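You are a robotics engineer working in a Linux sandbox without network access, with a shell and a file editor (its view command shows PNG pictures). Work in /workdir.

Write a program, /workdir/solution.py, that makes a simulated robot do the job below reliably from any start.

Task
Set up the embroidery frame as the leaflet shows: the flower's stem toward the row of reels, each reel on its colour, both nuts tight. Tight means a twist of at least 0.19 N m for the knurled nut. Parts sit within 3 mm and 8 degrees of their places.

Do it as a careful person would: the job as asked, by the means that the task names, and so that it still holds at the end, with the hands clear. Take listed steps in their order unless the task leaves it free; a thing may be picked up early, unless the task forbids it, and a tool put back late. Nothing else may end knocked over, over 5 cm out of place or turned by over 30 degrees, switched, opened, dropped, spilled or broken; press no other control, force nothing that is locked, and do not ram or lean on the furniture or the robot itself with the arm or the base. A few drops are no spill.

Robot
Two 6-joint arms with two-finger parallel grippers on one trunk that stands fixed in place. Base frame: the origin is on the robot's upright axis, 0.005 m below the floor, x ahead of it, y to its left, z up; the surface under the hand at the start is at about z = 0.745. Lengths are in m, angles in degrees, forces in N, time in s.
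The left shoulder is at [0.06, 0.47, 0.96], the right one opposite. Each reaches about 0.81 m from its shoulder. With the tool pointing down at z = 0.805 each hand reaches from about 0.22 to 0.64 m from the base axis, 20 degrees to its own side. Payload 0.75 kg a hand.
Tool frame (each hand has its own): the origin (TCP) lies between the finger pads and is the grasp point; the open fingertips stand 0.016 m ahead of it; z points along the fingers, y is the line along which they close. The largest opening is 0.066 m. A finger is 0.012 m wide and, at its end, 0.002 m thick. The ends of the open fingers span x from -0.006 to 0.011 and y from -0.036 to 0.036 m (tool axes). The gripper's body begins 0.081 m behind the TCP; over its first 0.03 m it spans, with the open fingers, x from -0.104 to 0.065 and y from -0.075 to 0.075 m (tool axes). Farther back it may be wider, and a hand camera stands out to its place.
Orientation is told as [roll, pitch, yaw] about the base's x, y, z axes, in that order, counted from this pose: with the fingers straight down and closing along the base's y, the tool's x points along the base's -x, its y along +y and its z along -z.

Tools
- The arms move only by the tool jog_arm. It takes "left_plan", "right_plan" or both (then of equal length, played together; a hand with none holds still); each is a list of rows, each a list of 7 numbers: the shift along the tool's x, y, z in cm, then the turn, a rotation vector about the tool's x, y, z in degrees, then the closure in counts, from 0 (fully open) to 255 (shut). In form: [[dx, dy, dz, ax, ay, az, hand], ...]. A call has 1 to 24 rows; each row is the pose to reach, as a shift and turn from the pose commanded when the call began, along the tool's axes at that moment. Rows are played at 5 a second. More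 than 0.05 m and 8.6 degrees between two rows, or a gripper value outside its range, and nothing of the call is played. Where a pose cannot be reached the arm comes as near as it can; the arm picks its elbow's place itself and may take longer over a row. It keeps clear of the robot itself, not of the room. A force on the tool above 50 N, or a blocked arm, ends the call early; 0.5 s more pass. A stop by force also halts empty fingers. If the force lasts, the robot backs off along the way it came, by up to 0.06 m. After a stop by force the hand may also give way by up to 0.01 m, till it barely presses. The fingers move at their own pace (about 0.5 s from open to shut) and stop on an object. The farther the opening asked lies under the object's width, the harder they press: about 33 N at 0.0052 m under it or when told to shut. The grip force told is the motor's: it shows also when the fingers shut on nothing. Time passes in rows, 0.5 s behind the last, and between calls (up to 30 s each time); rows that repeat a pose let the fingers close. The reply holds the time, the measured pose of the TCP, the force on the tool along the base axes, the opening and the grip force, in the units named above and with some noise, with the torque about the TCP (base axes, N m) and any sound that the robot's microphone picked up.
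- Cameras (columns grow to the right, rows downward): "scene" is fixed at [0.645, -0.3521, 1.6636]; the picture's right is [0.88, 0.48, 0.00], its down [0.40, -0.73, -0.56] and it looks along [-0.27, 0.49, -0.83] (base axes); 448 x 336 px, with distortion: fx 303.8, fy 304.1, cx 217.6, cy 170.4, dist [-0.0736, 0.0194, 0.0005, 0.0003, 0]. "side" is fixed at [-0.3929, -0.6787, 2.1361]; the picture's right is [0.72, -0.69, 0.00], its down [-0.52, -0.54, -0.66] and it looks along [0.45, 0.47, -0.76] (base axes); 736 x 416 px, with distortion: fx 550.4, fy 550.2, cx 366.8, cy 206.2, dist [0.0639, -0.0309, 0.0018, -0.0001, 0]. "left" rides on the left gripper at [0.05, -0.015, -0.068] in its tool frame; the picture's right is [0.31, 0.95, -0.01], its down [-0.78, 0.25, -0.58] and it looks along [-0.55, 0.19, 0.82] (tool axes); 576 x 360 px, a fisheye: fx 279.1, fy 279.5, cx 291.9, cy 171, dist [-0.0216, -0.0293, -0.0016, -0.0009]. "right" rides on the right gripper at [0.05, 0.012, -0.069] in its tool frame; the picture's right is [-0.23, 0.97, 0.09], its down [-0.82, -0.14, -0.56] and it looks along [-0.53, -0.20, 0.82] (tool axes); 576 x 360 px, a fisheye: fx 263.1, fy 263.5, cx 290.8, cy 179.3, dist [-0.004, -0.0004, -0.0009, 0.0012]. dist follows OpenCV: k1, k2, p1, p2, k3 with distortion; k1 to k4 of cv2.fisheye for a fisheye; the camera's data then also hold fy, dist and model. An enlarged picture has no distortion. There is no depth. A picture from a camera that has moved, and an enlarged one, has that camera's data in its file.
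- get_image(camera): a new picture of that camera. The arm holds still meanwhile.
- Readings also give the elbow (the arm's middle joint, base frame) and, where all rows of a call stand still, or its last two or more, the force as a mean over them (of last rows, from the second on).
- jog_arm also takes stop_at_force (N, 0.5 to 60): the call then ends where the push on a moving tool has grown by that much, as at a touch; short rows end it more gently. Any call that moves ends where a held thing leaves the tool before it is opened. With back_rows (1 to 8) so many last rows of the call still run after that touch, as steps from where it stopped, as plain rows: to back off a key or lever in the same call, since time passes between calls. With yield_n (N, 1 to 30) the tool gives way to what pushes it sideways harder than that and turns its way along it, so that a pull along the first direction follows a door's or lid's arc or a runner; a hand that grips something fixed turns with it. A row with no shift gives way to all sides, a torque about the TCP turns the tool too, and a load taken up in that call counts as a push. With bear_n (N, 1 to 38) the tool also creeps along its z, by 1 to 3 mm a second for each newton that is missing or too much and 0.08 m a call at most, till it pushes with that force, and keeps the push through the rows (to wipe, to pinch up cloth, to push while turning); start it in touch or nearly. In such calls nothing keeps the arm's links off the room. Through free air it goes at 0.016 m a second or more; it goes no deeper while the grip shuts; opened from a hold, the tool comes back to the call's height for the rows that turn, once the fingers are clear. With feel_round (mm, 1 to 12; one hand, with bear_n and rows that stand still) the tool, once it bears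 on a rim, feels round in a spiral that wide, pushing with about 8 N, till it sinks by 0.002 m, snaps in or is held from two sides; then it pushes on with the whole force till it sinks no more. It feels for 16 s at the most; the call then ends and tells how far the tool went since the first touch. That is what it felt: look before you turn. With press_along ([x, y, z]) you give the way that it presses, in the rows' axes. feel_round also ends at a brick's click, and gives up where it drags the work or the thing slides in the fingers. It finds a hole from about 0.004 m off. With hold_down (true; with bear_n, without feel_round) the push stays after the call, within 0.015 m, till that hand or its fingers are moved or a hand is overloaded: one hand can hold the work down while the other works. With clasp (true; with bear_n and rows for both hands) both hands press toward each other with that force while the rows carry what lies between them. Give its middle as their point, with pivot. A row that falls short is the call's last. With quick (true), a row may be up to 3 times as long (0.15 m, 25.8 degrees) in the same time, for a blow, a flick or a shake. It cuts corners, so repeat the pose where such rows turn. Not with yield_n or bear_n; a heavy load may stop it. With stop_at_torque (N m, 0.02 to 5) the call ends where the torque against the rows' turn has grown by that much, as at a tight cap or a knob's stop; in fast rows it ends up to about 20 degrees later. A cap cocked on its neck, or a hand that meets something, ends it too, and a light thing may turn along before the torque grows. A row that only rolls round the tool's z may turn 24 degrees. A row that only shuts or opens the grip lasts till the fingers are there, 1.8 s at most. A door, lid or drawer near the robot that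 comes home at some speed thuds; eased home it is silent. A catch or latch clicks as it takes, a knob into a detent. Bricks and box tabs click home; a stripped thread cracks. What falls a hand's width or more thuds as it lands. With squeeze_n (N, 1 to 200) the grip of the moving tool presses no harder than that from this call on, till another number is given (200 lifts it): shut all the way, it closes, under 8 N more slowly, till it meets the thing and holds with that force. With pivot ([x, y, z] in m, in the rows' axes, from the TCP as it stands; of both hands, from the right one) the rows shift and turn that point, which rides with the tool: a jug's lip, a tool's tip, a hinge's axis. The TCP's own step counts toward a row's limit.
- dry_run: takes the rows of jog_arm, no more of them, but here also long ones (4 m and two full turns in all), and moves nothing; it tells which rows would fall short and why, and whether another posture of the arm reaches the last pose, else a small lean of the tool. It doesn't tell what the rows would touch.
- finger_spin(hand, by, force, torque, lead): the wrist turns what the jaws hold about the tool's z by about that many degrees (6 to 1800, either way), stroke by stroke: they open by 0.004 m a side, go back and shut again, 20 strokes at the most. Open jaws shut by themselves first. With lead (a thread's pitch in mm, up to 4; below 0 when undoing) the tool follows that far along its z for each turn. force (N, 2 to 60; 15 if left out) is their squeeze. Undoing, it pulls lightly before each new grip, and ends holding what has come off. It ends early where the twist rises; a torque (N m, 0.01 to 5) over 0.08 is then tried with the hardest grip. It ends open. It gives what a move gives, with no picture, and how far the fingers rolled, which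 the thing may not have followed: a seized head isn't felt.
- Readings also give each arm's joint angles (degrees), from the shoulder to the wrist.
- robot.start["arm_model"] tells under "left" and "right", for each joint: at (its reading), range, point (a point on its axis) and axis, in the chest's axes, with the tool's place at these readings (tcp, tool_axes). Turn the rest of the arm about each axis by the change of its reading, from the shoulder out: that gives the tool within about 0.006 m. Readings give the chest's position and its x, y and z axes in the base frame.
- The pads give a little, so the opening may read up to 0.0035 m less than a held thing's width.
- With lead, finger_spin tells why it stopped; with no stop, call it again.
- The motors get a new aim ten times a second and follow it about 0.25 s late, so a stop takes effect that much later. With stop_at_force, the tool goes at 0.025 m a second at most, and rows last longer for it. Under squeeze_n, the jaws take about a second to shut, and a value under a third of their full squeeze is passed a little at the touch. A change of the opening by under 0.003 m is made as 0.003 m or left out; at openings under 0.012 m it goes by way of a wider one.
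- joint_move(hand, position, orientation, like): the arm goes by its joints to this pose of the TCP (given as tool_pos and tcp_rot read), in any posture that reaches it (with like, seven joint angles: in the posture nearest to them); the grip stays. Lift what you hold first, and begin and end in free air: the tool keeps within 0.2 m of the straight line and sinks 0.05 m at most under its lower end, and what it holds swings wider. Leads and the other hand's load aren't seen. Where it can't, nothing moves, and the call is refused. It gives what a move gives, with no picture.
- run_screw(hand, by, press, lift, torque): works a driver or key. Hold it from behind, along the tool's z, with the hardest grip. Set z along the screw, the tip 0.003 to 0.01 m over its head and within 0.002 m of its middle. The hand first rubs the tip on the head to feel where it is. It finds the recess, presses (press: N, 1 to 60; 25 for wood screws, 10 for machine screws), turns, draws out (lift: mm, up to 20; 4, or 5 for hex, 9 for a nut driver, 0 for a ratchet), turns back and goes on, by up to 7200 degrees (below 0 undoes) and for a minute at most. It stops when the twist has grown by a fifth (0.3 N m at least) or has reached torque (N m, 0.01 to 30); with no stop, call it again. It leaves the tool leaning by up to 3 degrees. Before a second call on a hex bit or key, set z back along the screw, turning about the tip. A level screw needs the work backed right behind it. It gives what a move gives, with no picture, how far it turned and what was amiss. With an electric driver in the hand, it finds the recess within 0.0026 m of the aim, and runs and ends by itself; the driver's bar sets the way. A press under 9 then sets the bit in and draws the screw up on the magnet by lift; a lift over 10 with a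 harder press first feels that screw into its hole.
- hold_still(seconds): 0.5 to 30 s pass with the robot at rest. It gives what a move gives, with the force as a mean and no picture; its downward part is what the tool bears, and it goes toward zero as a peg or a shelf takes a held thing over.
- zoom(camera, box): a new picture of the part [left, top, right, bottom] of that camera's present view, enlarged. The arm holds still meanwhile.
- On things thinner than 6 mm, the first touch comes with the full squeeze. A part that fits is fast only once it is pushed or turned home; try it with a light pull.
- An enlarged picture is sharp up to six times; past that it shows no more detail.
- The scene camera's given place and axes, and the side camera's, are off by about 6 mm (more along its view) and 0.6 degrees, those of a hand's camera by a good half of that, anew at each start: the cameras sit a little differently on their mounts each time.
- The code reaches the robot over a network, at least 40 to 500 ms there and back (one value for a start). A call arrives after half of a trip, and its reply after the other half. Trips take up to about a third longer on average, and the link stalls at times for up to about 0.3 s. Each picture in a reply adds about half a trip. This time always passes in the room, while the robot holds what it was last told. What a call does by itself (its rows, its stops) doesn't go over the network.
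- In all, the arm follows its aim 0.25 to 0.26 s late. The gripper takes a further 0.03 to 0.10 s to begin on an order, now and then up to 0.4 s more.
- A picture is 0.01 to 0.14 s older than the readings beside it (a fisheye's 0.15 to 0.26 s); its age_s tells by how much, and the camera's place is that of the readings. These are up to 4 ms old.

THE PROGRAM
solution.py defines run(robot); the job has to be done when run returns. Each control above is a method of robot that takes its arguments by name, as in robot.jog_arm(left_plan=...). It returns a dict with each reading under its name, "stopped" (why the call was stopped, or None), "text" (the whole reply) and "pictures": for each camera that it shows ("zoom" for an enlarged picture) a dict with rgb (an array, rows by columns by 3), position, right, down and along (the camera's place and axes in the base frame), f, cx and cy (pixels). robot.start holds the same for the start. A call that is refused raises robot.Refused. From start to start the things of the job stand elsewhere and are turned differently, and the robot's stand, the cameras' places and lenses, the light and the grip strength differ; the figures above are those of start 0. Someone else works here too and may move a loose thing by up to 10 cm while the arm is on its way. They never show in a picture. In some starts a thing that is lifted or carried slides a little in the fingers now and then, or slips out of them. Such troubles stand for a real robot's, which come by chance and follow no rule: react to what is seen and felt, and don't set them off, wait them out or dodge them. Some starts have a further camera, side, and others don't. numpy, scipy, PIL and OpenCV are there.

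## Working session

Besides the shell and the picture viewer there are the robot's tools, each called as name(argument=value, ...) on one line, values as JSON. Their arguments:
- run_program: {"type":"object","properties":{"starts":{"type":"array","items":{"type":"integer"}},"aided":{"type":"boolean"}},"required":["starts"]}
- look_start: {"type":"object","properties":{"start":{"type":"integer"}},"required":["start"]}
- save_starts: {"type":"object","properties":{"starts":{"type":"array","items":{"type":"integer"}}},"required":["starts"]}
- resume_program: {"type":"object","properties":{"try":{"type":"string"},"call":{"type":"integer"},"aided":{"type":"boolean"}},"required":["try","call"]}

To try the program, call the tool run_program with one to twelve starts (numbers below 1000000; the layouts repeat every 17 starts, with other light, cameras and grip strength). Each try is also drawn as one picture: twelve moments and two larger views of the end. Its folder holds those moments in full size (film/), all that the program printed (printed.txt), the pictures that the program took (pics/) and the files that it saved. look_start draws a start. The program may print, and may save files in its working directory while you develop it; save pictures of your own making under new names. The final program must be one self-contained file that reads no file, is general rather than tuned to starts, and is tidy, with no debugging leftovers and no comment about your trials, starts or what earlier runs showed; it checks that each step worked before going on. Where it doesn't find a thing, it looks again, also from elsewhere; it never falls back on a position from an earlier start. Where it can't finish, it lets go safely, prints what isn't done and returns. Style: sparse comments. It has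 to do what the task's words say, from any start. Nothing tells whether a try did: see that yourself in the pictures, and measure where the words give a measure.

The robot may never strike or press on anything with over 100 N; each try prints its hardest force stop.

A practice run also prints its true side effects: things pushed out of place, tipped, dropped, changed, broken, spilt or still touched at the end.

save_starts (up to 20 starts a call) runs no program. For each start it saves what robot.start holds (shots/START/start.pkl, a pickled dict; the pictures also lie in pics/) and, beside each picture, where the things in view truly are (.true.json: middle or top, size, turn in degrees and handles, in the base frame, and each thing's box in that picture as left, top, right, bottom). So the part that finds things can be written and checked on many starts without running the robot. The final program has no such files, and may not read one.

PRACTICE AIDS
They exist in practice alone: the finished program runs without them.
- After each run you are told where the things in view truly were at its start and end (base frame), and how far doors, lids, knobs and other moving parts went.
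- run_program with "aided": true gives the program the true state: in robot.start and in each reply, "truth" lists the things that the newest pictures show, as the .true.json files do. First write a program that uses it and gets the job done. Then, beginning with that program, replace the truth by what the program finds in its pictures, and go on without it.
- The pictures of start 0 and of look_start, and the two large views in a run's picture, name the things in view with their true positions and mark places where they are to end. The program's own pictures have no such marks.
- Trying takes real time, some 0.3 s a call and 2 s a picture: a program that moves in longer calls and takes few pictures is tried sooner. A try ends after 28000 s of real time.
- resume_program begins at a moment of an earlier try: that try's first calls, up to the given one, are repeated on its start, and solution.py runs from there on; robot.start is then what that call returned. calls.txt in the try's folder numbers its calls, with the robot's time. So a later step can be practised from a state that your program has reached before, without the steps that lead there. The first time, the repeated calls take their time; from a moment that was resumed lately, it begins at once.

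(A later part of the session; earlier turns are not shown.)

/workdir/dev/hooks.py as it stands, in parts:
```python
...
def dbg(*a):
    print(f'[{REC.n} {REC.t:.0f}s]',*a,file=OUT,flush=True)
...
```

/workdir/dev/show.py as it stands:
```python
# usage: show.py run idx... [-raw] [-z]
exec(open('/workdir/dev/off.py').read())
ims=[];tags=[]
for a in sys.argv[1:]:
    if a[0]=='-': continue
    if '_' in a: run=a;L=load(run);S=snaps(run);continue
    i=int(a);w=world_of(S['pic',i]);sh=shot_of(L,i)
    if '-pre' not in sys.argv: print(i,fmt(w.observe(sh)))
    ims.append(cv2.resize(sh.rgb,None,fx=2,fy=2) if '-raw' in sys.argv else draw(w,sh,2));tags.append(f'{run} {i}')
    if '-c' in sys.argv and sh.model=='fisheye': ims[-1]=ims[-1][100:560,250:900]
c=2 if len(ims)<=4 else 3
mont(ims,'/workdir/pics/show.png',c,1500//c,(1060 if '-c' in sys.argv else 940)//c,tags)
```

```bash
cd /workdir && awk -F'[][ ]' '$2>=460 && $2<=497' runs/029_start200/dbg.txt | sed 's/  */ /g' | cut -c1-220
```

```text
[460 971s] see left base:0.81/93 crad:0.76/29 ring:0.80/170 hoop:0.62/57 cush:0.64/11 pink:0.66/26 gree:0.71/19 yell:0.57/25 post:0.75/8 nut:0.66/44 left:0.80/118
[460 971s] seat error [ 0.4 0. 0.3 -0.3 0. -0. ] True
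[460 971s] === MARK advance nut
[460 971s] carry nut right cost 2.3 tilt 40 True [0.465, 0.089, 0.856] tips 0 0 w 0.026
[463 985s] moved left 51 miss [ 0.6 -0.3 0.6 -0.1 0.1 -0.2] F [9.9, 0.4, 4.0]
[464 986s] grip left 66.0 -> 66.0 0.0
[466 993s] moved right 24 miss [ 1.8 -0. -2.1 -0.1 0.3 -0.2] F [-5.8, -4.8, 4.8]
[467 994s] grip right 37.7 -> 38.1 0.0
[468 994s] see right base:0.53/87 crad:0.63/24 ring:0.76/20 cush:0.60/1 post:0.93/4 post:0.87/15 nut:0.82/49 righ:0.55/103
[469 996s] moved right 2 miss [ 0.4 -0.7 -1.8 0. 0.4 -0.1] F [2.1, 0.3, 3.6]
[470 998s] moved right 3 miss [ 1.9 0.2 0.2 -0. 0.4 -0.1] F [-7.1, -4.5, 5.2]
[470 998s] nudge [-1.8 -0.2 -1.2 0. -0.4 0. ]
[471 999s] moved right 1 miss [ 1.8 -0.2 1. 0.3 0.2 -0.4] F [-5.4, -2.1, 1.1]
[471 999s] nudge [-1.7 0.3 -1.4 0.1 -0.4 -0.3]
[472 1000s] moved right 1 miss [-0.2 -0.6 -1.1 0.1 0.1 -0. ] F [-6.5, -2.9, 4.6]
[472 1000s] nudge [ 0.1 0.4 1.1 -0.1 -0.5 -0.6]
[473 1001s] moved right 1 miss [-0.3 -0.4 -0.6 -0. 0.3 0.1] F [-1.7, -1.6, -5.0]
[474 1002s] grip right 0.0 -> 24.1 33.5
[475 1005s] moved right 6 miss [-0.1 0.9 -0.4 0.3 0.3 0.1] F [9.4, 5.9, -8.5]
[476 1005s] see right base:0.50/113 crad:0.68/40 ring:0.80/31 cush:0.30/2 post:0.98/5 post:0.83/17 nut:0.08/2 nut:0.87/56 righ:0.64/95 | nut err [ 2.2 -0. 0.1] tilt 0.6/0 doubt 1.29
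[477 1008s] moved right 7 miss [ 0.5 -0.4 -1.3 0.1 0.6 0.2] F [-1.3, -0.1, -7.6]
[479 1015s] moved right 29 miss [-0. 1.7 5.7 0.7 0.1 0.3] F [2.9, 3.6, 4.6]
[480 1015s] see right base:0.62/54 crad:0.62/49 ring:0.69/268 hoop:0.34/35 pink:0.82/29 yell:0.84/34 nut:0.40/20 nut:0.79/54 righ:0.69/97 | nut err [1.3 0.7 0.6] tilt 1.6/2 doubt 1.23
[480 1015s] enter
[481 1018s] moved right 4 miss [ 1. -0.6 1.2 0.3 -0.2 -0. ] F [5.0, 6.0, 3.3]
[482 1018s] see right base:0.66/68 crad:0.75/97 ring:0.58/256 hoop:0.27/32 pink:0.83/35 gree:0.80/10 yell:0.88/34 post:0.46/4 nut:0.48/4 nut:0.86/54 righ:0.70/98 | nut err [ 1.2 0.6 -0.2] tilt 0.8/1 doubt 1.09
[483 1018s] see left z base:0.46/19 crad:0.59/31 ring:0.61/149 hoop:0.34/35 nut:0.61/54 left:0.03/21 | nut err [ 1.1 0.6 -0.2] tilt 0.9/1 doubt 0.24
[483 1018s] nudge [-1.3 0.6 -1. -0.5 0.1 -0. ]
[484 1020s] moved right 1 miss [ 0.1 0.5 1.1 0.1 -0.1 0.2] F [-2.2, -1.4, 2.4]
[484 1020s] nudge [-0.3 -0.6 -1.3 -0.4 0.3 -0.9]
[485 1022s] moved right 1 miss [-0.9 -0.8 -1. -0.3 0.3 -0. ] F [-7.6, -9.9, -4.3]
[485 1022s] nudge [ 1.2 0.8 0.4 0.1 -0.1 -0.9]
[486 1023s] moved right 1 miss [-0.5 0.8 0.3 0.2 0.1 0.1] F [-5.3, -5.4, -0.7]
[486 1023s] nudge [ 0.5 -0.9 -0.3 -0.4 0.1 -0.8]
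[487 1024s] moved right 1 miss [-0.4 0.4 -0.1 0.1 0.1 0.1] F [0.8, 0.9, -2.8]
[487 1024s] nudge [ 0.3 -0.7 -0.2 -0.3 0.2 -0.9]
[488 1025s] moved right 1 miss [-0.1 0.9 0.6 0.3 -0.1 0.2] F [1.2, 1.3, -3.0]
[488 1025s] nudge [ 0.3 -0.7 -0.2 -0.3 0.2 -0.9]
[489 1026s] moved right 1 miss [-0.1 0.9 0.6 0.3 -0.1 0.2] F [1.9, 2.4, -1.4]
[490 1028s] moved right 5 miss [ 0.8 0.8 5.8 0.5 -0.4 0. ] F [-0.7, -0.9, 3.5]
[491 1028s] see right base:0.77/62 crad:0.73/110 ring:0.63/228 hoop:0.62/24 pink:0.88/38 gree:0.88/24 yell:0.89/33 post:0.38/5 nut:0.02/1 nut:0.86/54 righ:0.69/97 | nut err [ 1.3 0.3 -0.3] tilt 0.5/1 doubt 0.72
[491 1028s] thrust nut 0.4 [0. 0.] True [ 0.6 0.4 -0.5]
[491 1028s] entered
[492 1031s] moved right 5 miss [ 1.5 -0.2 4.1 0.3 -0.4 -0. ] F [-11.3, -24.2, 0.0]
[492 1031s] turn 37 0.13 stop False w 0.0241 Tz 0.2 before ((0.866, -169.0, 1), ([0.449, 0.179], -97.0))
[493 1032s] TEXT jog_arm ['heard: thud']
[493 1032s] grip right 37.7 -> 38.1 0.0
[494 1035s] moved right 8 miss [ 1.3 -1.4 3.3 -0. -0.5 0. ] F [-2.1, -5.1, -5.3]
[495 1035s] TIPPED knurled nut [0.586, 0.061, 0.753] 180
[495 1035s] see right base:0.86/11 crad:0.36/6 ring:0.49/170 hoop:0.50/30 nut:0.65/26 nut:0.27/41 righ:0.89/103
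[495 1035s] RETRIEVE nut False nut err [-115.6 25.7 110.7] tilt 0.0/180
[495 1035s] TROUBLE the nut is not where it was put
```

```bash
cd /workdir && awk -F'[][ ]' '$2>=367 && $2<=392' runs/029_start203/dbg.txt | sed 's/  */ /g' | cut -c1-200; grep TIPPED runs/029_start203/dbg.txt | head
```

```text
[367 597s] see left base:0.84/118 crad:0.55/6 ring:0.77/215 hoop:0.38/72 cush:0.44/8 pink:0.73/29 gree:0.82/24 post:0.66/2 left:0.79/114
[367 597s] placed ring err [ 0.7 -0.5 0.3] tilt 0.1/0 yaw 95.2/-85.0 [-0.7 -0.8 0.4 -0.1 0. 0.1]
[367 597s] seat error [ 0.9 -0.6 0.4 -0. -0.1 0. ] True
[367 597s] === MARK advance nut
[367 597s] carry nut right cost 2.6 tilt -18 False [0.24, 0.0, 0.737] tips 0 0 w 0.028
[368 606s] moved left 22 miss [ 0.2 -0.1 0.4 0.1 -0. 0. ] F [8.3, 1.8, 4.0]
[369 607s] grip left 66.0 -> 65.7 0.0
[371 615s] moved right 31 miss [ 0. -2.2 -1.3 -0.2 0.4 0.1] F [2.4, 0.7, 4.0]
[372 616s] grip right 39.8 -> 40.0 0.1
[373 616s] see right righ:0.95/101 nut:0.62/49 nut:0.81/13
[374 617s] moved right 2 miss [-1.2 -1. -1.6 -0.2 0.5 0.2] F [-0.9, -0.6, 4.3]
[375 619s] moved right 3 miss [-2.5 -1. -2.3 -0.3 0.7 -0.1] F [-1.6, -1.4, 4.3]
[375 619s] nudge [ 2.6 0.9 1.1 0.3 -0.7 0.1]
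[376 620s] moved right 1 miss [-1. -0.2 0.8 -0.1 0.3 -0. ] F [8.4, 2.6, -4.1]
[376 620s] nudge [ 0.9 0.5 -0.9 0.2 -0.3 0.1]
[377 621s] moved right 1 miss [-0.7 -0.2 0.1 0. 0.2 0.1] F [1.6, 0.1, -1.2]
[378 622s] grip right 0.0 -> 26.4 33.8
[379 624s] moved right 6 miss [ 0.4 -0.5 -1. -0.3 0.1 -0. ] F [-2.8, -1.4, -7.3]
[380 624s] see right righ:0.85/93 nut:0.71/64 nut:0.72/22 | nut err [-0.7 -0.4 0.8] tilt 0.7/1 doubt 1.10
[381 626s] STOPPED jog_arm stopped in row 5 (right hand): the held thing left the tool
[381 626s] TROUBLE the right arm was stopped in row 5 (right hand): the held thing left the tool; the commanded pose is now the measured one
[382 627s] grip right 39.8 -> 40.0 0.1
[383 628s] moved right 2 miss [-2. -0.3 -1.9 -0.2 0.4 0.3] F [-1.4, -0.4, -7.0]
[385 633s] moved right 7 miss [-0.3 1.6 0.2 0.1 -0.3 0. ] F [8.3, 4.5, 1.6]
[386 634s] grip right 66.0 -> 66.0 0.1
[387 634s] see right base:0.69/106 crad:0.51/28 ring:0.80/18 cush:0.29/17 pink:0.30/4 gree:0.65/27 nut:0.01/22 nut:0.57/22 righ:0.97/101
[387 634s] found nut 0 
[388 637s] moved right 9 miss [ 0.4 -0. -0. 0.1 0.2 0. ] F [0.7, -0.3, 3.7]
[389 637s] see right base:0.71/63 crad:0.94/23 ring:0.77/22 post:0.74/12 nut:0.26/27 nut:0.63/5 righ:0.97/101
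[390 642s] moved right 21 miss [ 0.1 -1.8 -0.4 0.1 -0.1 0. ] F [0.8, 0.4, 4.3]
[391 642s] see right base:0.66/63 crad:0.58/44 ring:0.51/104 hoop:0.50/16 post:0.65/11 nut:0.18/27 nut:0.63/29 righ:0.91/101
[391 642s] found nut 0 
[392 644s] moved right 1 miss [-0.6 -0.7 0.3 -0.2 -0.3 0.2] F [0.4, -0.9, -7.0]
[445 766s] TIPPED knurled nut [0.483, -0.256, 0.775] 180
[449 777s] TIPPED knurled nut [0.247, -0.005, 0.765] 179
[454 789s] TIPPED knurled nut [0.245, -0.002, 0.745] 180
[472 825s] TIPPED knurled nut [0.426, 0.157, 0.886] 180
[474 827s] TIPPED knurled nut [0.425, 0.157, 0.87] 178
```

```bash
cd /workdir && cat src/c_shapes.py && cat dev/off.py
```

```text
# ---------------------------------------------------------------- the kit, in mm at its nominal size

MAT, WOOD, DARK, SHADED = (140, 125, 160), (213, 170, 125), (116, 82, 68), (60, 40, 34)
BRASS, STEEL, RED, WHITE = (235, 200, 90), (200, 193, 208), (178, 58, 64), (238, 228, 240)
HOLE, BLACK, PETAL, CHROME = (38, 25, 20), (35, 35, 35), (228, 130, 168), (200, 194, 207)
FLOSS = {'pink': (248, 150, 196), 'green': (75, 143, 100), 'yellow': (240, 193, 56)}

BOARD_TOP, PEG_TOP, THREAD_END, ROD_TOP, WELL_TOP = 24, 58, 103.7, 114.8, 31.5
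RODS = ((-90, 32.7), (90, 32.7))
PEGS = ((-100, -75.4), (-55, -75.4), (-10, -75.4))
WELL, BLOOM = (75, -71.3), (0, 17)
HEIGHT = dict(base=BOARD_TOP, cushion=36.4, post=50, cradle=20.4, hoop=16, ring=10, nut=15,
              **dict.fromkeys(FLOSS, 38))
RADIUS = dict(cushion=22, post=13, cradle=74, hoop=64, ring=74, nut=13, **dict.fromkeys(FLOSS, 12.2))
LEDGE, RIM = 4, 11
PITCH, LEAD_IN, THREAD = 1.25, 2.5, 12


def base_solids(colours=()):
    solids = [box(-129.7, 129.7, -107.1, 107.1, 3.5, 22.8, WOOD),
              Tube(27, BOARD_TOP, WELL_TOP - .3, BRASS, side=(125, 85, 30), bore=23, at=WELL)]
    for at in RODS:
        solids += [Tube(3.9, BOARD_TOP, THREAD_END, STEEL, side=(160, 120, 84), at=at, edges='s'),
                   Tube(3.9, THREAD_END, 113.2, STEEL, side=STEEL, at=at)]
    for at, colour in zip(PEGS, colours):
        solids += [spot(17.9, BOARD_TOP + .3, FLOSS[colour], at),
                   Tube(3, BOARD_TOP, PEG_TOP - 2, WOOD, side=(155, 113, 70), at=at, edges='s')]
    return solids


def spot(radius, z, colour=HOLE, at=(0, 0), edges='t'):
    return Tube(radius, z - .1, z + .05, colour, at=at, edges=edges)


def ears(start, height, colour):
    return [solid for side in (-1, 1) for solid in
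            (box(side * start, side * 105.7, -13.9, 13.9, 0, height, colour), spot(4.4, height, at=(side * 90, 0)))]


def tipped(kind, tips, scale):
    """The pose of a part that rests over the origin, tipped by so many quarter turns."""
    if not tips:
        return np.eye(4)
    origin = (-HEIGHT[kind] / 2, 0, RADIUS[kind]) if tips == 1 else (0, 0, HEIGHT[kind])
    return pose(np.multiply(origin, MM * scale), rot_y(tips * 90 * DEG))


def finger(side):
    cuts = np.array([(-1.6, 8.5, .17, 1.83, 15.7), (-14.3, 15.3, 3.65, 18.1, -20), (-14, 19, 4, 27.5, -41),
                     (-14, 24.8, 4.5, 27, -43.3), (-14, 27.5, 6, 27.3, -49.3), (-14, 17, 10, 32, -70)])
    cuts[:, 2:4] *= side
    return [Block(low, high, BLACK, side=BLACK, edges='ts' if high[4] > 0 else '') for high, low in zip(cuts, cuts[1:])]


SHAPES = {
    'base': base_solids(),
    'cushion': [Tube(21.8, 0, 20, SHADED, side=SHADED, edges='sb'), Dome(21.2, 5, 36, RED, side=(200, 140, 140))],
    'post': [Tube(13, 40, 50, DARK, edges='ts'), Tube(9.5, 14, 40, DARK, edges=''),
             Tube(13, 0, 14, SHADED, side=SHADED, edges='sb'), spot(4.5, 50)],
    'cradle': [Tube(74, 0, RIM, WOOD, bore=66), Tube(67, 0, LEDGE, WOOD, bore=56.9), *ears(70.4, 20.4, WOOD)],
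    'hoop': [Tube(64, 0, 15.6, WOOD, bore=56.8), Tube(58, 0, 1.5, WHITE, edges=''),
             spot(20, 1.6, PETAL, BLOOM, ''), spot(6.1, 1.7, FLOSS['yellow'], BLOOM)],
    'ring': [Tube(74, 0, 10, DARK, bore=59), *ears(68, 10, DARK)],
    'nut': [Tube(12, 14, 15, CHROME, side=(90, 80, 90), edges='t'),
            Tube(12.8, 0, 14, (100, 90, 105), side=(100, 90, 105), edges=''), spot(4.4, 15, (35, 33, 37))],
    'leaflet': [Block((-210, 210, -96.5, -94, 4.5), (-210, 210, 52.8, 55, 266.6), WHITE, side=WHITE)],
    **{name: [Tube(12.4, 35, 38, WOOD, edges='t'), Tube(11.9, 3, 35, colour, edges='s'),
              Tube(12.4, 0, 3, WOOD, edges='b'), spot(3.5, 38)] for name, colour in FLOSS.items()},
}
# The small parts as they are lit when they have fallen over.
FALLEN = {
    'cushion': [Tube(21.8, 0, 20, DARK, side=DARK), SHAPES['cushion'][1]],
    'post': [Tube(9.5, 14, 36, DARK, side=DARK, edges='s'), Tube(13, 36, 50, SHADED, side=DARK, edges='ts'),
             Tube(13, 0, 14, SHADED, side=DARK, edges='sb')],
    'nut': [Tube(12.5, 6, 15, CHROME, side=CHROME), Tube(7.5, 0, 6, CHROME, side=CHROME, edges='sb')],
    **{name: [Tube(11.9, 3, 35, colour, side=colour, edges='s'), Tube(12.4, 35, 38, (130, 95, 65), side=WOOD),
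              Tube(12.4, 0, 3, (130, 95, 65), side=WOOD)] for name, colour in FLOSS.items()},
}
FINGERS = {side: finger(side) for side in (-1, 1)}
PLATFORM = [box(-300, 180, -600, 600, 770, 850, BLACK)]
WALL = [box(-900, 900, 100, 200, 0, 900, WHITE)]
BACK = [box(610, 900, -900, 900, 0, 270, WHITE)]
LINKS = ([box(-22, 22, -25, 25, 0, 270, BLACK), box(-25, 85, -50, 50, 260, 330, BLACK),
          box(-60, 60, -60, 60, -100, 50, BLACK)],
         [box(-22, 22, -35, 35, 0, 320, BLACK)],
         [box(-25, 35, -65, 65, -115, -72, BLACK), box(-104, -25, -28, 28, -135, -81, BLACK),
          box(-30, 30, -35, 35, -215, -115, BLACK), box(35, 68, -32, 32, -100, -66, BLACK)])


import sys,pickle,time,glob;sys.path.insert(0,'/workdir/dev')
for f in sorted(glob.glob('/workdir/src/*.py')): exec(compile(open(f).read(),f,'exec'))
from mont import mont
np.set_printoptions(precision=2,suppress=True,linewidth=200)
NAMES={'hoop frame base':'base','frame post':'post','hoop cradle':'cradle','hooped flower embroidery':'hoop','clamp ring':'ring','yellow floss reel':'yellow','green floss reel':'green','pink floss reel':'pink','pincushion':'cushion','knurled nut':'nut','embroidery frame leaflet':'leaflet'}
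def load(run):
    L=pickle.load(open(f'/workdir/runs/{run}/log.pkl','rb'))
    for l in L:
        for p in l[2].get('pictures',{}).values():
            if p['rgb'].ndim<3: p['rgb']=cv2.imdecode(p['rgb'],1)
    return L
def snaps(run): return pickle.load(open(f'/workdir/runs/{run}/snap.pkl','rb'))
def world_of(blob):
    d=pickle.loads(blob);w=World();w.__dict__.update(d['w'])
    for b,(p,l) in zip(w.bodies,d['b']): b.parent,b.local=w.bodies[p] if isinstance(p,int) else p,l
    w.base.solids=base_solids(w.pegs);return w
def shot_of(L,i):
    c,p=list(L[i][2]['pictures'].items())[0]
    if p['rgb'].ndim<3: p={**p,'rgb':cv2.imdecode(p['rgb'],1)}
    return Shot(L[i][1]['camera'],p)
class Fake:
    def __init__(s,L): s.start=L[0][2]
def truths(L):
    th={}
    for n,k,r in L:
        for t in r.get('truth',[]):
            if t['name'] in NAMES: th.setdefault((t['name'],tuple(np.round(t['centre'],2))),t)
    return [(NAMES[t['name']],pose([*t['centre'][:2],t['foot_top_z'][0]],rot_z(t['yaw']*DEG)),t) for t in th.values()]
def draw(w,sh,z=1):
    items,pl,_=w.scene(sh);im=cv2.resize(sh.rgb,None,fx=z,fy=z,interpolation=cv2.INTER_CUBIC)
    E=Edges(sh,pl,[i for i,it in enumerate(items) if it is not None])
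    if len(E.owner)==0: return im
    off,st=E.search(sh,4)
    for p,o in zip(E.pixels,np.abs(off).min(1)):
        cv2.circle(im,tuple(np.round((p+.5)*z-.5).astype(int)),1 if z<2 else 2,(0,255,0) if o<1 else (0,0,255) if o<5 else (255,0,0),-1)
    return im
def name(it): return it if isinstance(it,str) else it.kind
def fmt(sc): return ' '.join(f'{name(k)}:{v[0]:.2f}/{v[1]}' for k,v in sc.items())
```

```bash
cd /workdir && for r in runs/02[179]_start*; do grep -A3 "entered" $r/dbg.txt | grep -B3 "turn " | grep "turn \|moved" | sed 's/  */ /g' | paste - - | sed "s|^|${r#runs/} |; s/[0-9]*s\] //g; s/stop False//; s/before//" | cut -c1-170; done | awk 'NR%1==0' | head -80
```

```text
021_start102 [408 moved left 21 miss [-1.3 0.4 2.8 0.1 0.1 0. ] F [-12.6, 5.0, 7.0]	[408 turn 158 0.13  w 0.0228 Tz 0.09  ((0.858, -67.0, 0), ([0.461, 0.186], -85.0))
021_start102 [539 moved left 2 miss [-0.1 0.1 1.8 -0. -0.3 -0.1] F [7.3, -8.5, -2.8]	[539 turn 15 0.13  w 0.0232 Tz 0.15  ((0.858, -131.0, 0), ([0.461, 0.187], -85.0))
021_start103 [466 moved left 9 miss [ 0.1 -0.8 3.2 -0.4 -0. 0.4] F [-20.9, 10.5, 0.8]	[466 turn 68 0.13  w 0.0258 Tz 0.13  ((0.873, -10.0, 0), ([0.494, 0.039], -120.0))
021_start103 [643 moved right 10 miss [ 0.1 0.3 2.9 0.2 -0.5 0.1] F [-14.5, -18.6, 0.5]	[643 turn 75 0.13  w 0.0261 Tz 0.14  ((0.873, -96.0, 0), ([0.496, 0.043], -119.0))
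021_start104 [382 moved right 2 miss [-0.2 -0.4 2.1 0.4 -0.3 0.1] F [-13.3, -19.1, 1.7]	[382 turn 15 0.13  w 0.0225 Tz 0.05  ((0.849, -37.0, 0), ([0.479, -0.008], -107.0)
021_start104 [639 moved right 16 miss [ 1.2 0.1 2.9 0.3 -0.3 0.1] F [-17.1, -15.6, -0.1]	[639 turn 120 0.13  w 0.0225 Tz 0.1  ((0.849, 150.0, 0), ([0.491, -0.004], -108.0
021_start106 [440 moved left 21 miss [-0.6 0.4 2.8 0.2 -0.2 -0.1] F [-4.9, 3.6, 5.3]	[440 turn 158 0.13  w 0.0266 Tz 0.05  ((0.87, 39.0, 0), ([0.434, 0.048], -79.0))
021_start106 [563 moved right 8 miss [-0.4 0.3 2.5 0. -0.1 0.2] F [-16.8, -19.9, -0.2]	[563 turn 60 0.13  w 0.0268 Tz 0.14  ((0.87, -17.0, 0), ([0.433, 0.049], -79.0))
021_start108 [407 moved left 20 miss [ 0.1 0.1 2.7 -0.2 -0.1 0.2] F [-10.7, 4.5, 8.6]	[407 turn 150 0.13  w 0.0235 Tz 0.1  ((0.848, -110.0, 0), ([0.419, 0.202], -75.0))
021_start108 [511 moved left 9 miss [-0.3 -0.2 3.3 -0.3 -0.1 -0.1] F [-20.4, 11.4, 1.1]	[511 turn 68 0.13  w 0.0238 Tz 0.25  ((0.848, -47.0, 0), ([0.422, 0.2], -76.0))
021_start110 [399 moved left 17 miss [-0. 0.1 2.5 0.1 -0.1 0.3] F [-20.7, 9.5, -1.0]	[399 turn 127 0.13  w 0.0259 Tz 0.21  ((0.874, -78.0, 0), ([0.463, 0.058], -99.0))
021_start110 [523 moved right 9 miss [-0.5 0.2 2.9 -0.1 -0.3 -0.4] F [-17.4, -22.2, 0.2]	[523 turn 68 0.13  w 0.0256 Tz 0.11  ((0.874, 153.0, 0), ([0.463, 0.059], -98.0))
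021_start111 [363 moved left 20 miss [-0.1 0. 2.6 -0.1 -0.1 0.3] F [-12.1, 8.7, 2.9]	[363 turn 150 0.13  w 0.0229 Tz 0.11  ((0.853, 140.0, 0), ([0.379, 0.101], -84.0))
021_start111 [499 moved right 8 miss [-0.5 0.6 2.9 0.4 -0.3 0.2] F [-11.7, -21.1, 0.8]	[499 turn 60 0.13  w 0.0229 Tz 0.1  ((0.853, -11.0, 0), ([0.378, 0.102], -83.0))
021_start112 [370 moved right 11 miss [-0.3 -0.1 3.1 -0.1 -0.2 0.1] F [-15.3, -20.8, 1.6]	[370 turn 82 0.13  w 0.0234 Tz 0.1  ((0.862, -122.0, 0), ([0.395, -0.105], -90.0
021_start112 [576 moved right 20 miss [ 1.2 0.9 2.5 0.1 -0.2 -0. ] F [-2.6, -1.7, 1.5]	[576 turn 150 0.13  w 0.024 Tz 0.02  ((0.862, -64.0, 0), ([0.39, -0.104], -89.0))
021_start114 [447 moved right 4 miss [-0.7 -1.5 -0.2 0.1 0.2 -0.5] F [-16.7, -21.7, 1.6]	[447 turn 30 0.13  w 0.0251 Tz 0.17  ((0.869, -36.0, 1), ([0.472, 0.049], 174.0))
021_start114 [664 moved right 9 miss [-0.3 0.6 2.8 0. -0.6 -0.3] F [-11.2, -23.5, -0.7]	[664 turn 68 0.13  w 0.0256 Tz 0.09  ((0.866, -4.0, 0), ([0.477, 0.053], 173.0))
021_start118 [396 moved left 22 miss [-0.9 -0.2 1.9 -0.1 0.1 -0.3] F [7.5, -8.2, 0.4]	[396 turn 165 0.13  w 0.0266 Tz 0.04  ((0.865, 85.0, 0), ([0.398, 0.057], -85.0))
021_start118 [502 moved right 13 miss [-0.1 0.4 2.9 0.2 -0.3 -0.2] F [-14.7, -20.3, 0.0]	[502 turn 97 0.13  w 0.0263 Tz 0.14  ((0.864, -78.0, 0), ([0.397, 0.057], -85.0))
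027_start105 [410 moved left 22 miss [ 1.3 -0.6 2.8 -0.1 -0.5 -0.4] F [-5.7, 2.1, 4.1]	[410 turn 165 0.13  w 0.0253 Tz 0.0  ((0.855, 29.0, 0), ([0.436, 0.093], -82.0))
027_start105 [507 moved right 7 miss [ 0.5 1.1 2.9 0.1 -0.3 0.2] F [-15.8, -21.8, 0.4]	[507 turn 52 0.13  w 0.0255 Tz 0.15  ((0.855, 177.0, 0), ([0.437, 0.093], -82.0))
027_start107 [444 moved right 6 miss [-0. 0.1 2.9 0.3 -0.6 -0. ] F [-9.3, -17.7, -0.2]	[444 turn 45 0.13  w 0.0266 Tz 0.17  ((0.862, -125.0, 0), ([0.413, 0.071], 172.0))
027_start107 [653 moved right 14 miss [-0.2 1.2 2.9 -0.2 0. -0.3] F [-11.8, -25.4, -1.0]	[653 turn 105 0.13  w 0.0266 Tz 0.07  ((0.862, 13.0, 0), ([0.421, 0.073], 172.0))
027_start109 [381 moved left 11 miss [ 0.2 -0. 3.2 -0.3 -0.2 0.6] F [-19.7, 10.8, 1.3]	[381 turn 82 0.13  w 0.024 Tz 0.12  ((0.851, 148.0, 0), ([0.472, 0.039], -102.0))
027_start109 [500 moved right 11 miss [ 0.5 0.2 2.3 0.1 0. -0. ] F [-17.6, -21.8, -1.6]	[500 turn 82 0.13  w 0.0243 Tz 0.09  ((0.852, -77.0, 1), ([0.473, 0.039], -102.0))
027_start113 [362 moved right 9 miss [-0.2 0.4 3.3 0.2 -0.2 0.3] F [-14.0, -20.0, 1.4]	[362 turn 68 0.13  w 0.0239 Tz 0.14  ((0.85, -124.0, 0), ([0.454, -0.123], -78.0))
027_start113 [500 moved right 20 miss [ 0.7 0.7 2.6 0.2 -0.2 0. ] F [-13.8, -7.5, -0.1]	[500 turn 150 0.13  w 0.0239 Tz 0.08  ((0.85, 67.0, 0), ([0.453, -0.119], -78.0))
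027_start115 [445 moved left 9 miss [-0.1 -0.4 3.2 -0.2 -0.2 0.9] F [-17.4, 5.0, 3.3]	[445 turn 68 0.13  w 0.024 Tz 0.17  ((0.862, -105.0, 0), ([0.448, 0.178], -97.0))
027_start115 [545 moved left 18 miss [ 0.5 -0.6 2.7 -0.2 -0.1 0.4] F [-17.6, 14.9, -1.1]	[545 turn 135 0.13  w 0.0243 Tz 0.05  ((0.862, 138.0, 0), ([0.448, 0.179], -96.0)
027_start116 [401 moved left 21 miss [ 0.6 -0.4 2.5 -0. -0.1 0.2] F [-8.3, 4.0, 6.1]	[401 turn 158 0.13  w 0.0258 Tz 0.05  ((0.871, -57.0, 0), ([0.405, 0.166], -90.0))
027_start116 [516 moved right 2 miss [ 0.1 -0.3 2.1 0.3 0. 0.8] F [9.0, 11.6, -0.8]	[516 turn 15 0.13  w 0.0258 Tz 0.12  ((0.871, 106.0, 0), ([0.406, 0.166], -89.0))
027_start117 [337 moved right 19 miss [-0.2 0.2 3.2 0.1 -0.2 0.3] F [-13.9, -18.5, 1.9]	[337 turn 142 0.13  w 0.0252 Tz 0.06  ((0.856, 145.0, 6), ([0.415, 0.02], 104.0))
027_start117 [458 moved right 5 miss [-0.6 0.4 2.7 -0.2 -0. -0.1] F [-9.9, -25.8, 1.1]	[458 turn 37 0.13  w 0.0255 Tz 0.13  ((0.855, 56.0, 0), ([0.415, 0.019], 105.0))
027_start119 [383 moved left 8 miss [ 0.8 0.2 2.8 -0. -0.2 -0.1] F [10.9, -7.0, -4.7]	[383 turn 60 0.13  w 0.0227 Tz 0.2  ((0.858, -83.0, 0), ([0.461, 0.187], -85.0))
027_start119 [506 moved left 14 miss [ 0.3 -0.5 2.8 -0. -0.3 -0. ] F [-20.4, 14.7, 0.9]	[506 turn 105 0.13  w 0.0234 Tz 0.1  ((0.858, -9.0, 0), ([0.463, 0.189], -86.0))
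027_start120 [447 moved left 8 miss [ 0.2 -0.3 3. -0.1 -0.1 0. ] F [-19.0, 10.8, -1.4]	[447 turn 60 0.13  w 0.026 Tz 0.12  ((0.873, 40.0, 0), ([0.494, 0.039], -119.0))
027_start120 [629 moved right 10 miss [-0.1 0.1 2.7 0.1 -0.2 -0.2] F [-17.9, -20.4, -1.8]	[629 turn 75 0.13  w 0.026 Tz 0.12  ((0.873, -96.0, 0), ([0.495, 0.04], -119.0))
027_start121 [393 moved right 2 miss [-0.1 0.1 1.8 0.2 0.1 -0.2] F [-18.0, -25.0, 0.9]	[393 turn 15 0.13  w 0.0225 Tz 0.09  ((0.849, -34.0, 0), ([0.48, -0.008], -108.0))
027_start121 [712 moved right 16 miss [-0.2 0.3 3.1 -0.1 0.3 -0.1] F [-21.6, -16.8, -1.1]	[712 turn 120 0.13  w 0.0229 Tz 0.07  ((0.849, -42.0, 0), ([0.48, 0.002], -105.0
027_start125 [594 moved left 20 miss [-0.4 -0.1 2.5 -0. -0.1 0.5] F [-5.3, 2.6, 8.7]	[594 turn 150 0.13  w 0.0234 Tz 0.05  ((0.848, -128.0, 0), ([0.423, 0.198], -75.0))
027_start125 [692 moved left 2 miss [-0.1 0.3 2. 0.3 0. 0.1] F [7.4, -7.8, -0.9]	[692 turn 15 0.13  w 0.0238 Tz 0.09  ((0.848, 13.0, 0), ([0.422, 0.198], -75.0))
027_start131 [532 moved right 4 miss [ 0.1 -0. 3.1 0.2 -0.2 0.1] F [-17.4, -21.3, 2.2]	[532 turn 30 0.13  w 0.0251 Tz 0.18  ((0.866, -37.0, 0), ([0.473, 0.05], 174.0))
027_start131 [753 moved right 9 miss [-0.4 -0.1 2.8 0.3 -0.6 0.5] F [-11.1, -21.9, -1.1]	[753 turn 68 0.13  w 0.0255 Tz 0.12  ((0.866, -1.0, 0), ([0.478, 0.056], 172.0))
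029_start200 [397 moved left 21 miss [-0.3 -0.3 2.9 -0.1 -0.1 0.1] F [-9.1, 4.5, 7.5]	[397 turn 158 0.13  w 0.0245 Tz 0.06  ((0.862, 118.0, 0), ([0.448, 0.178], -97.0))
029_start200 [492 moved right 5 miss [ 1.5 -0.2 4.1 0.3 -0.4 -0. ] F [-11.3, -24.2, 0.0]	[492 turn 37 0.13  w 0.0241 Tz 0.2  ((0.866, -169.0, 1), ([0.449, 0.179], -97.0))
029_start201 [397 moved left 21 miss [-0.2 -0. 2.6 -0.1 0. 0. ] F [-4.4, 3.0, 7.6]	[397 turn 158 0.13  w 0.0255 Tz 0.09  ((0.871, -38.0, 0), ([0.405, 0.166], -89.0))
029_start201 [505 moved right 1 miss [ 0.2 -0.1 0.9 0.1 0. 0. ] F [14.4, 17.0, -1.8]	[505 turn 7 0.13  w 0.0255 Tz 0.12  ((0.871, 114.0, 0), ([0.405, 0.167], -89.0))
029_start202 [354 moved right 19 miss [ 0.6 -0.1 2.6 0. -0.2 -0.1] F [-9.5, -11.4, 4.4]	[354 turn 142 0.13  w 0.0254 Tz 0.13  ((0.855, 158.0, 0), ([0.415, 0.02], 104.0))
029_start202 [456 moved right 5 miss [-0.8 0.1 2.8 0.3 -0.2 -0.3] F [-8.1, -22.8, 0.7]	[456 turn 37 0.13  w 0.0256 Tz 0.12  ((0.855, 56.0, 0), ([0.416, 0.019], 104.0))
029_start203 [479 moved left 28 miss [ 2.7 1. 2.5 -0. -0.4 0.2] F [10.9, -7.2, -1.2]	[479 turn 210 0.13  w 0.026 Tz 0.03  ((0.864, 171.0, 180), ([0.398, 0.058], -84.0))
029_start205 [435 moved left 8 miss [ 0.4 -0.1 2.8 -0.4 -0.1 0.3] F [-20.1, 9.7, 1.2]	[435 turn 60 0.13  w 0.0263 Tz 0.14  ((0.873, -8.0, 0), ([0.494, 0.039], -120.0))
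029_start205 [660 moved right 10 miss [ 0.4 0.3 3.1 0.3 -0.5 -0.1] F [-16.4, -20.3, 3.0]	[660 turn 75 0.13  w 0.0263 Tz 0.11  ((0.873, -96.0, 0), ([0.496, 0.043], -120.0)
029_start206 [347 moved right 2 miss [-0.2 0.1 1.8 -0. 0.1 0. ] F [-16.2, -23.0, 0.6]	[347 turn 15 0.13  w 0.0224 Tz 0.11  ((0.849, -37.0, 0), ([0.481, -0.009], -108.0))
029_start206 [537 moved right 16 miss [-0.1 -0.3 2.7 0.6 0. 0.3] F [-17.3, -13.9, 1.4]	[537 turn 120 0.13  w 0.0224 Tz 0.11  ((0.849, 147.0, 0), ([0.485, -0.005], -108.0)
029_start208 [368 moved left 20 miss [-0.4 0. 2.5 0. -0.1 0.1] F [-2.0, 0.6, 6.1]	[368 turn 150 0.13  w 0.0267 Tz 0.06  ((0.87, 36.0, 0), ([0.434, 0.048], -79.0))
029_start208 [493 moved right 8 miss [-0.2 0.4 3. -0.1 -0.2 -0. ] F [-17.9, -22.1, 1.0]	[493 turn 60 0.13  w 0.0267 Tz 0.05  ((0.87, -18.0, 0), ([0.433, 0.049], -79.0))
029_start209 [466 moved right 6 miss [ 0.8 0.3 3.2 0.2 -0.1 0.2] F [-12.5, -18.9, 0.5]	[466 turn 45 0.13  w 0.0266 Tz 0.17  ((0.862, -126.0, 0), ([0.413, 0.072], 172.0))
029_start209 [634 moved right 13 miss [ 0.1 -0.1 2.7 0.5 -0.2 0.3] F [-4.2, -13.1, 0.8]	[634 turn 97 0.13  w 0.0266 Tz 0.12  ((0.862, 10.0, 0), ([0.419, 0.074], 172.0))
029_start212 [442 moved left 17 miss [-0.5 0.3 2.2 -0.2 0.2 -0.1] F [-24.0, 11.3, -0.4]	[442 turn 127 0.13  w 0.0258 Tz 0.24  ((0.874, -77.0, 0), ([0.463, 0.057], -99.0))
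029_start212 [581 moved right 10 miss [-0.7 0.8 2.9 0.1 -0.1 0.3] F [-14.7, -17.7, -0.3]	[581 turn 75 0.13  w 0.0256 Tz 0.15  ((0.874, 160.0, 0), ([0.462, 0.057], -99.0))
029_start213 [353 moved left 20 miss [ 0.4 -0.3 2.4 -0.1 -0.2 0.1] F [-8.5, 8.1, 3.9]	[353 turn 150 0.13  w 0.0224 Tz 0.13  ((0.853, 4.0, 0), ([0.377, 0.101], -84.0))
029_start213 [461 moved right 8 miss [ 0.8 0.8 3.1 0.2 -0.2 0.2] F [-13.7, -23.4, -0.4]	[461 turn 60 0.13  w 0.0224 Tz 0.11  ((0.853, 35.0, 0), ([0.379, 0.102], -85.0))
029_start214 [371 moved right 11 miss [-0.1 -0.3 2.8 0.2 -0.2 0.5] F [-14.2, -19.9, 0.6]	[371 turn 82 0.13  w 0.0238 Tz 0.1  ((0.862, -117.0, 0), ([0.394, -0.106], -90.0)
029_start214 [559 moved right 21 miss [ 0. -0.5 2.7 0. -0.2 0. ] F [-8.0, -6.4, 6.1]	[559 turn 158 0.13  w 0.0241 Tz 0.08  ((0.862, -60.0, 0), ([0.393, -0.105], -90.0))
```

```bash
cd /workdir && cat > /tmp/nt.py <<'E'
import glob,re,numpy as np
rows=[]
for r in sorted(glob.glob('runs/02[0-9]_start*')+glob.glob('runs/01[5-9]_start*')):
    try: L=open(r+'/dbg.txt').read().split('\n')
    except: continue
    for i,l in enumerate(L):
        if 'thrust nut' in l or 'coax nut' in l:
            v=np.array(re.findall(r'\[([^\]]*)\]',l)[-1].split(),float)
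            e=re.findall(r'nut err \[([^\]]*)\].*doubt (\S+)',L[i-1])
            rows.append((v[2],np.hypot(*v[:2]),r[5:],l.split()[0],l.split()[2],'True' in l,e))
for x in sorted(rows)[::-1]:
    if x[0]>-2.3 or x[1]>1.3: print('%.1f %.1f'%x[:2],*x[2:])
print(len(rows),np.quantile([x[0] for x in rows],[.05,.25,.5,.75]))
E
python3 /tmp/nt.py
```

```text
12.3 5.7 028_start139 [847 coax False [('-0.5 -0.1  0.8', '0.54')]
12.3 5.6 028_start139 [802 coax False [('-0.2 -0.5  0.8', '0.54')]
12.3 5.5 028_start139 [862 coax False [('-0.6 -0.8  0.8', '0.55')]
12.2 7.5 028_start139 [787 coax False [(' 0.  -0.   0.7', '0.54')]
12.1 5.7 028_start139 [800 thrust False [('-0.9 -0.5  0.7', '0.54')]
12.1 5.4 028_start139 [892 coax False [('-0.1  0.3  0.7', '0.56')]
12.1 4.6 028_start139 [785 thrust False [('-0.4 -0.5  0.6', '0.55')]
12.1 3.8 028_start139 [877 coax False [('-0.6  0.   0.7', '0.56')]
12.0 7.2 028_start139 [1108 coax False [('-0.6  0.3  0.5', '0.55')]
12.0 7.0 028_start139 [1033 coax False []
12.0 6.0 028_start139 [1093 coax False [('-1.1 -0.   0.5', '0.56')]
12.0 5.8 028_start139 [1209 coax False [('-0.4  0.4  0.9', '0.54')]
12.0 5.3 028_start139 [860 thrust False [('-0.8 -0.8  0.5', '0.54')]
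12.0 4.4 028_start139 [875 thrust False [(' 0.  -0.6  0.5', '0.57')]
12.0 3.4 028_start139 [845 thrust False [('-0.5 -0.   0.5', '0.55')]
12.0 3.1 028_start139 [1123 coax False [('-1.   0.3  0.5', '0.55')]
11.9 6.8 028_start139 [1227 coax False [('-0.4  0.8  0.9', '0.55')]
11.8 6.6 028_start139 [1048 coax False []
11.8 6.3 028_start139 [1106 thrust False [('-0.3 -0.3  0.3', '0.55')]
11.8 5.9 028_start139 [1018 coax False []
11.7 6.0 028_start139 [1245 coax False [('-0.1  0.3  0.7', '0.53')]
11.7 5.7 028_start139 [1260 thrust False [('-0.6 -0.2  0.7', '0.53')]
11.7 5.4 028_start139 [1263 coax False [('0.  0.1 0.7', '0.54')]
11.7 4.7 028_start139 [1091 thrust False [('-0.3  0.4  0.2', '0.56')]
11.7 4.4 028_start139 [1206 thrust False [('-0.5  0.1  0.7', '0.55')]
11.7 4.1 028_start139 [890 thrust False [('-0.9 -0.1  0.2', '0.55')]
11.6 6.0 028_start139 [1242 thrust False [('-0.2  0.3  0.6', '0.55')]
11.6 4.9 028_start139 [1224 thrust False [('-0.   0.9  0.6', '0.55')]
11.6 4.3 028_start139 [1016 thrust False []
11.6 3.7 028_start139 [1281 coax False [('-0.8  0.8  0.6', '0.53')]
11.5 5.4 028_start139 [1031 thrust False []
11.5 5.4 028_start139 [1046 thrust False []
11.5 4.0 028_start139 [1278 thrust False [('-0.6  0.7  0.5', '0.53')]
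11.5 3.9 028_start139 [1121 thrust False [('-0.2 -0.2  0. ', '0.54')]
11.3 4.5 029_start203 [658 coax False [(' 0.6 -0.   0.8', '0.42')]
11.3 3.0 029_start203 [602 coax False [(' 1.2 -0.1  0.8', '0.46')]
11.1 5.8 029_start203 [584 coax False [(' 0.6 -0.6  0.6', '0.45')]
11.1 3.7 029_start203 [673 thrust False [(' 0.6 -0.9  0.6', '0.42')]
11.1 3.3 029_start203 [599 thrust False [(' 0.9 -0.5  0.7', '0.45')]
11.1 2.9 029_start203 [676 coax False [(' 1.  -0.6  0.6', '0.43')]
11.0 2.3 029_start203 [655 thrust False [(' 0.4 -0.4  0.5', '0.44')]
10.9 4.2 029_start203 [581 thrust False [(' 1.  -0.1  0.5', '0.46')]
0.4 2.5 021_start106 [556 coax False [('-0.3 -1.   1.1', '0.28')]
0.4 1.5 021_start106 [553 thrust False [(' 0.6 -0.4  1.1', '0.28')]
0.2 2.9 027_start109 [493 coax False [(' 0.2 -0.3  0.1', '0.31')]
0.2 1.4 027_start115 [542 thrust False [('0.3 0.6 0.4', '0.30')]
0.0 2.2 027_start109 [490 thrust False [('-0.6 -0.4  0.9', '0.31')]
0.0 1.8 021_start110 [520 thrust False [('0.8 0.6 0.5', '0.24')]
-0.1 1.8 028_start143 [773 thrust False [(' 0.8 -0.  -0.2', '0.29')]
-0.1 1.3 029_start214 [556 thrust False [(' 0.5 -0.5 -0.2', '0.40')]
-0.3 0.3 027_start117 [336 thrust True [(' 0.2 -0.2  0.5', '0.77')]
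-0.5 0.7 029_start200 [491 thrust True [(' 1.3  0.3 -0.3', '0.72')]
-0.6 0.5 020_start9 [374 thrust True [(' 0.4 -0.   0.5', '0.64')]
-0.7 0.5 021_start114 [446 thrust True [('0.2 0.2 0.5', '0.71')]
-0.8 0.3 028_start145 [527 thrust True [('-0.   0.2  0.2', '0.64')]
-1.0 0.4 021_start111 [362 thrust True [(' 1.1 -0.2  0.1', '0.56')]
-1.0 0.2 029_start213 [352 thrust True [(' 0.2 -1.1  0. ', '0.51')]
-1.1 0.5 027_start121 [711 thrust True [(' 0.3 -0.6  0. ', '0.55')]
-1.1 0.4 021_start111 [498 thrust True [('-0.  -1.   0.1', '0.62')]
-1.2 1.1 020_start15 [345 thrust True [('-0.6 -0.4  0.7', '0.67')]
-1.3 0.5 028_start145 [671 thrust True [(' 0.5  0.8 -0.2', '0.56')]
-1.3 0.1 029_start213 [460 thrust True [('-0.9 -0.5 -0.3', '0.54')]
-1.4 1.1 029_start202 [455 thrust True [('-0.3 -1.5  0.4', '0.82')]
-1.4 0.2 027_start117 [457 thrust True [('-0.1 -0.2  0.4', '0.62')]
-1.4 0.2 021_start112 [575 thrust True [('-0.1 -0.6  1.6', '0.73')]
-1.4 0.2 021_start103 [642 thrust True [('-0.1  0.3  0.6', '0.56')]
-1.5 0.4 027_start120 [628 thrust True [('0.2 0.3 0.5', '0.63')]
-1.5 0.4 021_start104 [638 thrust True [('-0.4 -1.  -0.4', '0.60')]
-1.5 0.4 020_start2 [346 thrust True [(' 0.1 -0.9 -0.5', '0.75')]
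-1.5 0.2 029_start206 [536 thrust True [(' 0.8 -0.6 -0.3', '0.52')]
-1.7 0.8 028_start140 [728 thrust True [(' 1.3 -0.3  1.1', '0.65')]
-1.7 0.4 027_start120 [446 thrust True [('0.2 0.4 0.3', '0.59')]
-1.7 0.3 029_start206 [346 thrust True [(' 0.3  0.1 -0.6', '0.67')]
-1.7 0.3 029_start202 [353 thrust True [(' 0.2 -0.2  0.2', '0.60')]
-1.7 0.1 027_start116 [515 thrust True [(' 0.4 -0.5  0. ', '0.41')]
-1.8 0.5 029_start201 [396 thrust True [('-0.6 -0.6 -0.3', '0.59')]
-1.8 0.2 020_start1 [419 thrust True [('0.2 0.4 0.2', '0.71')]
-1.8 0.1 029_start205 [659 thrust True [(' 0.4 -0.3  0.2', '0.59')]
-1.9 0.7 029_start212 [580 thrust True [('1.1 0.4 0.6', '0.54')]
-1.9 0.6 027_start119 [505 thrust True [('-0.6 -0.3  0.2', '0.53')]
-1.9 0.4 027_start116 [400 thrust True [('-0.2  0.4 -0.2', '0.49')]
-1.9 0.4 029_start201 [504 thrust True [(' 0.4  0.7 -0.4', '0.41')]
-1.9 0.2 021_start106 [562 thrust True [('-0.5  0.4  0.8', '0.57')]
-1.9 0.2 020_start4 [413 thrust True [('-0.7 -0.2  0.8', '0.64')]
-1.9 0.1 021_start108 [406 thrust True [('0.2 0.3 0.3', '0.50')]
-2.0 0.6 027_start121 [392 thrust True [(' 0.1  0.2 -0.9', '0.71')]
-2.0 0.5 029_start205 [434 thrust True [('-0.9  0.3  0. ', '0.63')]
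-2.0 0.2 027_start125 [593 thrust True [('-0.1  0.3  0.2', '0.49')]
-2.0 0.2 027_start109 [499 thrust True [(' 0.7 -0.5  0.9', '0.57')]
-2.0 0.2 021_start106 [439 thrust True [(' 1.2 -0.2  0.7', '0.49')]
-2.0 0.1 021_start103 [465 thrust True [('-0.7  0.5  0.1', '0.63')]
-2.1 1.1 021_start104 [381 thrust True [(' 0.5  1.  -1.1', '0.79')]
-2.1 0.4 020_start14 [376 thrust True [('-0.6  0.2 -0.5', '0.54')]
-2.1 0.2 027_start125 [691 thrust True [('-0.3 -0.1  0.1', '0.65')]
-2.2 0.6 020_start8 [406 thrust True [(' 0.1 -0.4  0.2', '0.69')]
-2.2 0.4 029_start212 [441 thrust True [('0.8 0.8 0.3', '0.69')]
-2.2 0.2 029_start208 [492 thrust True [('-0.5 -0.3  0.6', '0.58')]
-2.2 0.1 029_start208 [367 thrust True [(' 1.5 -0.3  0.6', '0.52')]
-2.2 0.1 028_start144 [622 thrust True [('-0.3 -0.5  0.3', '0.55')]
-3.3 1.4 029_start203 [477 thrust True [(' 0.1 -0.7  1.2', '0.66')]
-3.9 1.6 028_start139 [587 thrust True [('-2.2 -0.  -1.4', '0.60')]
132 [-3.845 -2.25  -1.45  11.5  ]
```

```bash
cd /workdir && export OMP_NUM_THREADS=1 OPENBLAS_NUM_THREADS=1 && awk -F'[][ ]' '$2>=392 && $2<=496' runs/029_start203/dbg.txt | grep "see\|found\|MISS" | sed 's/  */ /g; s/ \(base\|crad\|ring\|hoop\|cush\|pink\|gree\|yell\|post\|righ\|left\):[0-9./]*//g' | cut -c1-120 | awk 'NR<=200' | paste - - | cut -c1-200
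```

```text
[394 648s] see right nut:0.36/20 nut:0.55/20	[399 661s] see left nut:0.27/21 nut:0.59/20
[401 663s] see left nut:0.40/20 nut:0.57/20	[407 681s] see right nut:0.26/45
[412 690s] see side z	[412 690s] found leaflet 0 
[413 690s] see scene z	[416 697s] see left
[416 697s] found nut 0 	[418 702s] see left
[420 708s] see left nut:0.51/20	[422 713s] see left
[424 716s] see left	[427 727s] see right nut:0.36/20
[427 727s] found nut 0 	[429 732s] see right nut:0.54/20 nut:0.52/20
[431 738s] see right	[433 742s] see right nut:0.53/20
[435 748s] see right nut:0.64/22 nut:0.53/20	[438 758s] see right nut:0.56/48
[445 766s] see right nut:0.53/62 | nut err [-0.6 -0.9 -0.3] tilt 0.6/180 doubt 1.25	[449 777s] see right nut:0.64/59 | nut err [-0.4 1.2 0.4] tilt 0.4/179 doubt 0.78
[454 789s] see right nut:0.58/42	[462 811s] see left nut:0.54/52
[469 819s] see left nut:0.53/65 | nut err [-0.1 0.7 0.1] tilt 0.7/180 doubt 0.69	[472 825s] see left nut:0.41/54 | nut err [-0.8 -0.7 3.1] tilt 1.0/180 doubt 0.94
[474 827s] see left nut:0.46/56 | nut err [-0.6 -1. 2.6] tilt 0.7/178 doubt 0.85	[475 827s] see side z nut:0.45/27 | nut err [-0.5 -1. 2.5] tilt 0.3/178 doubt 0.66
[477 829s] see left nut:0.51/52 | nut err [ 0.1 -0.7 1.2] tilt 1.3/180 doubt 0.66	[482 844s] see left nut:0.69/44
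[486 855s] see left nut:0.18/45	[490 861s] see left nut:0.29/28
[490 861s] MISSED ['nut']	[492 866s] see left nut:0.25/31 nut:0.52/8
[492 866s] MISSED ['nut']	[494 873s] see left nut:0.18/35
[494 873s] MISSED ['nut']	[496 877s] see left nut:0.16/20
[496 877s] found nut 0 nut err [ 129.5 -52.1 -117.4] tilt 0.0/180	
```

```bash
cd /workdir && export OMP_NUM_THREADS=1 OPENBLAS_NUM_THREADS=1 && python3 dev/show.py -c -raw 029_start203 373 407 438 462 472 486
```

```text
373 right:0.95/101 nut:0.62/49 nut:0.81/13
407 right:0.96/103 nut:0.26/45
438 right:0.96/103 nut:0.56/48
462 base:0.58/248 cushion:0.47/5 pink:0.93/32 green:0.82/28 yellow:0.98/8 nut:0.54/52 left:0.83/113
472 base:0.87/49 cradle:0.61/46 ring:0.78/114 hoop:0.39/66 nut:0.41/54 left:0.79/100
486 base:0.88/145 cradle:0.47/52 ring:0.65/198 hoop:0.34/38 cushion:0.78/11 pink:0.84/18 green:0.81/34 post:0.95/3 nut:0.18/45 left:0.90/111
```

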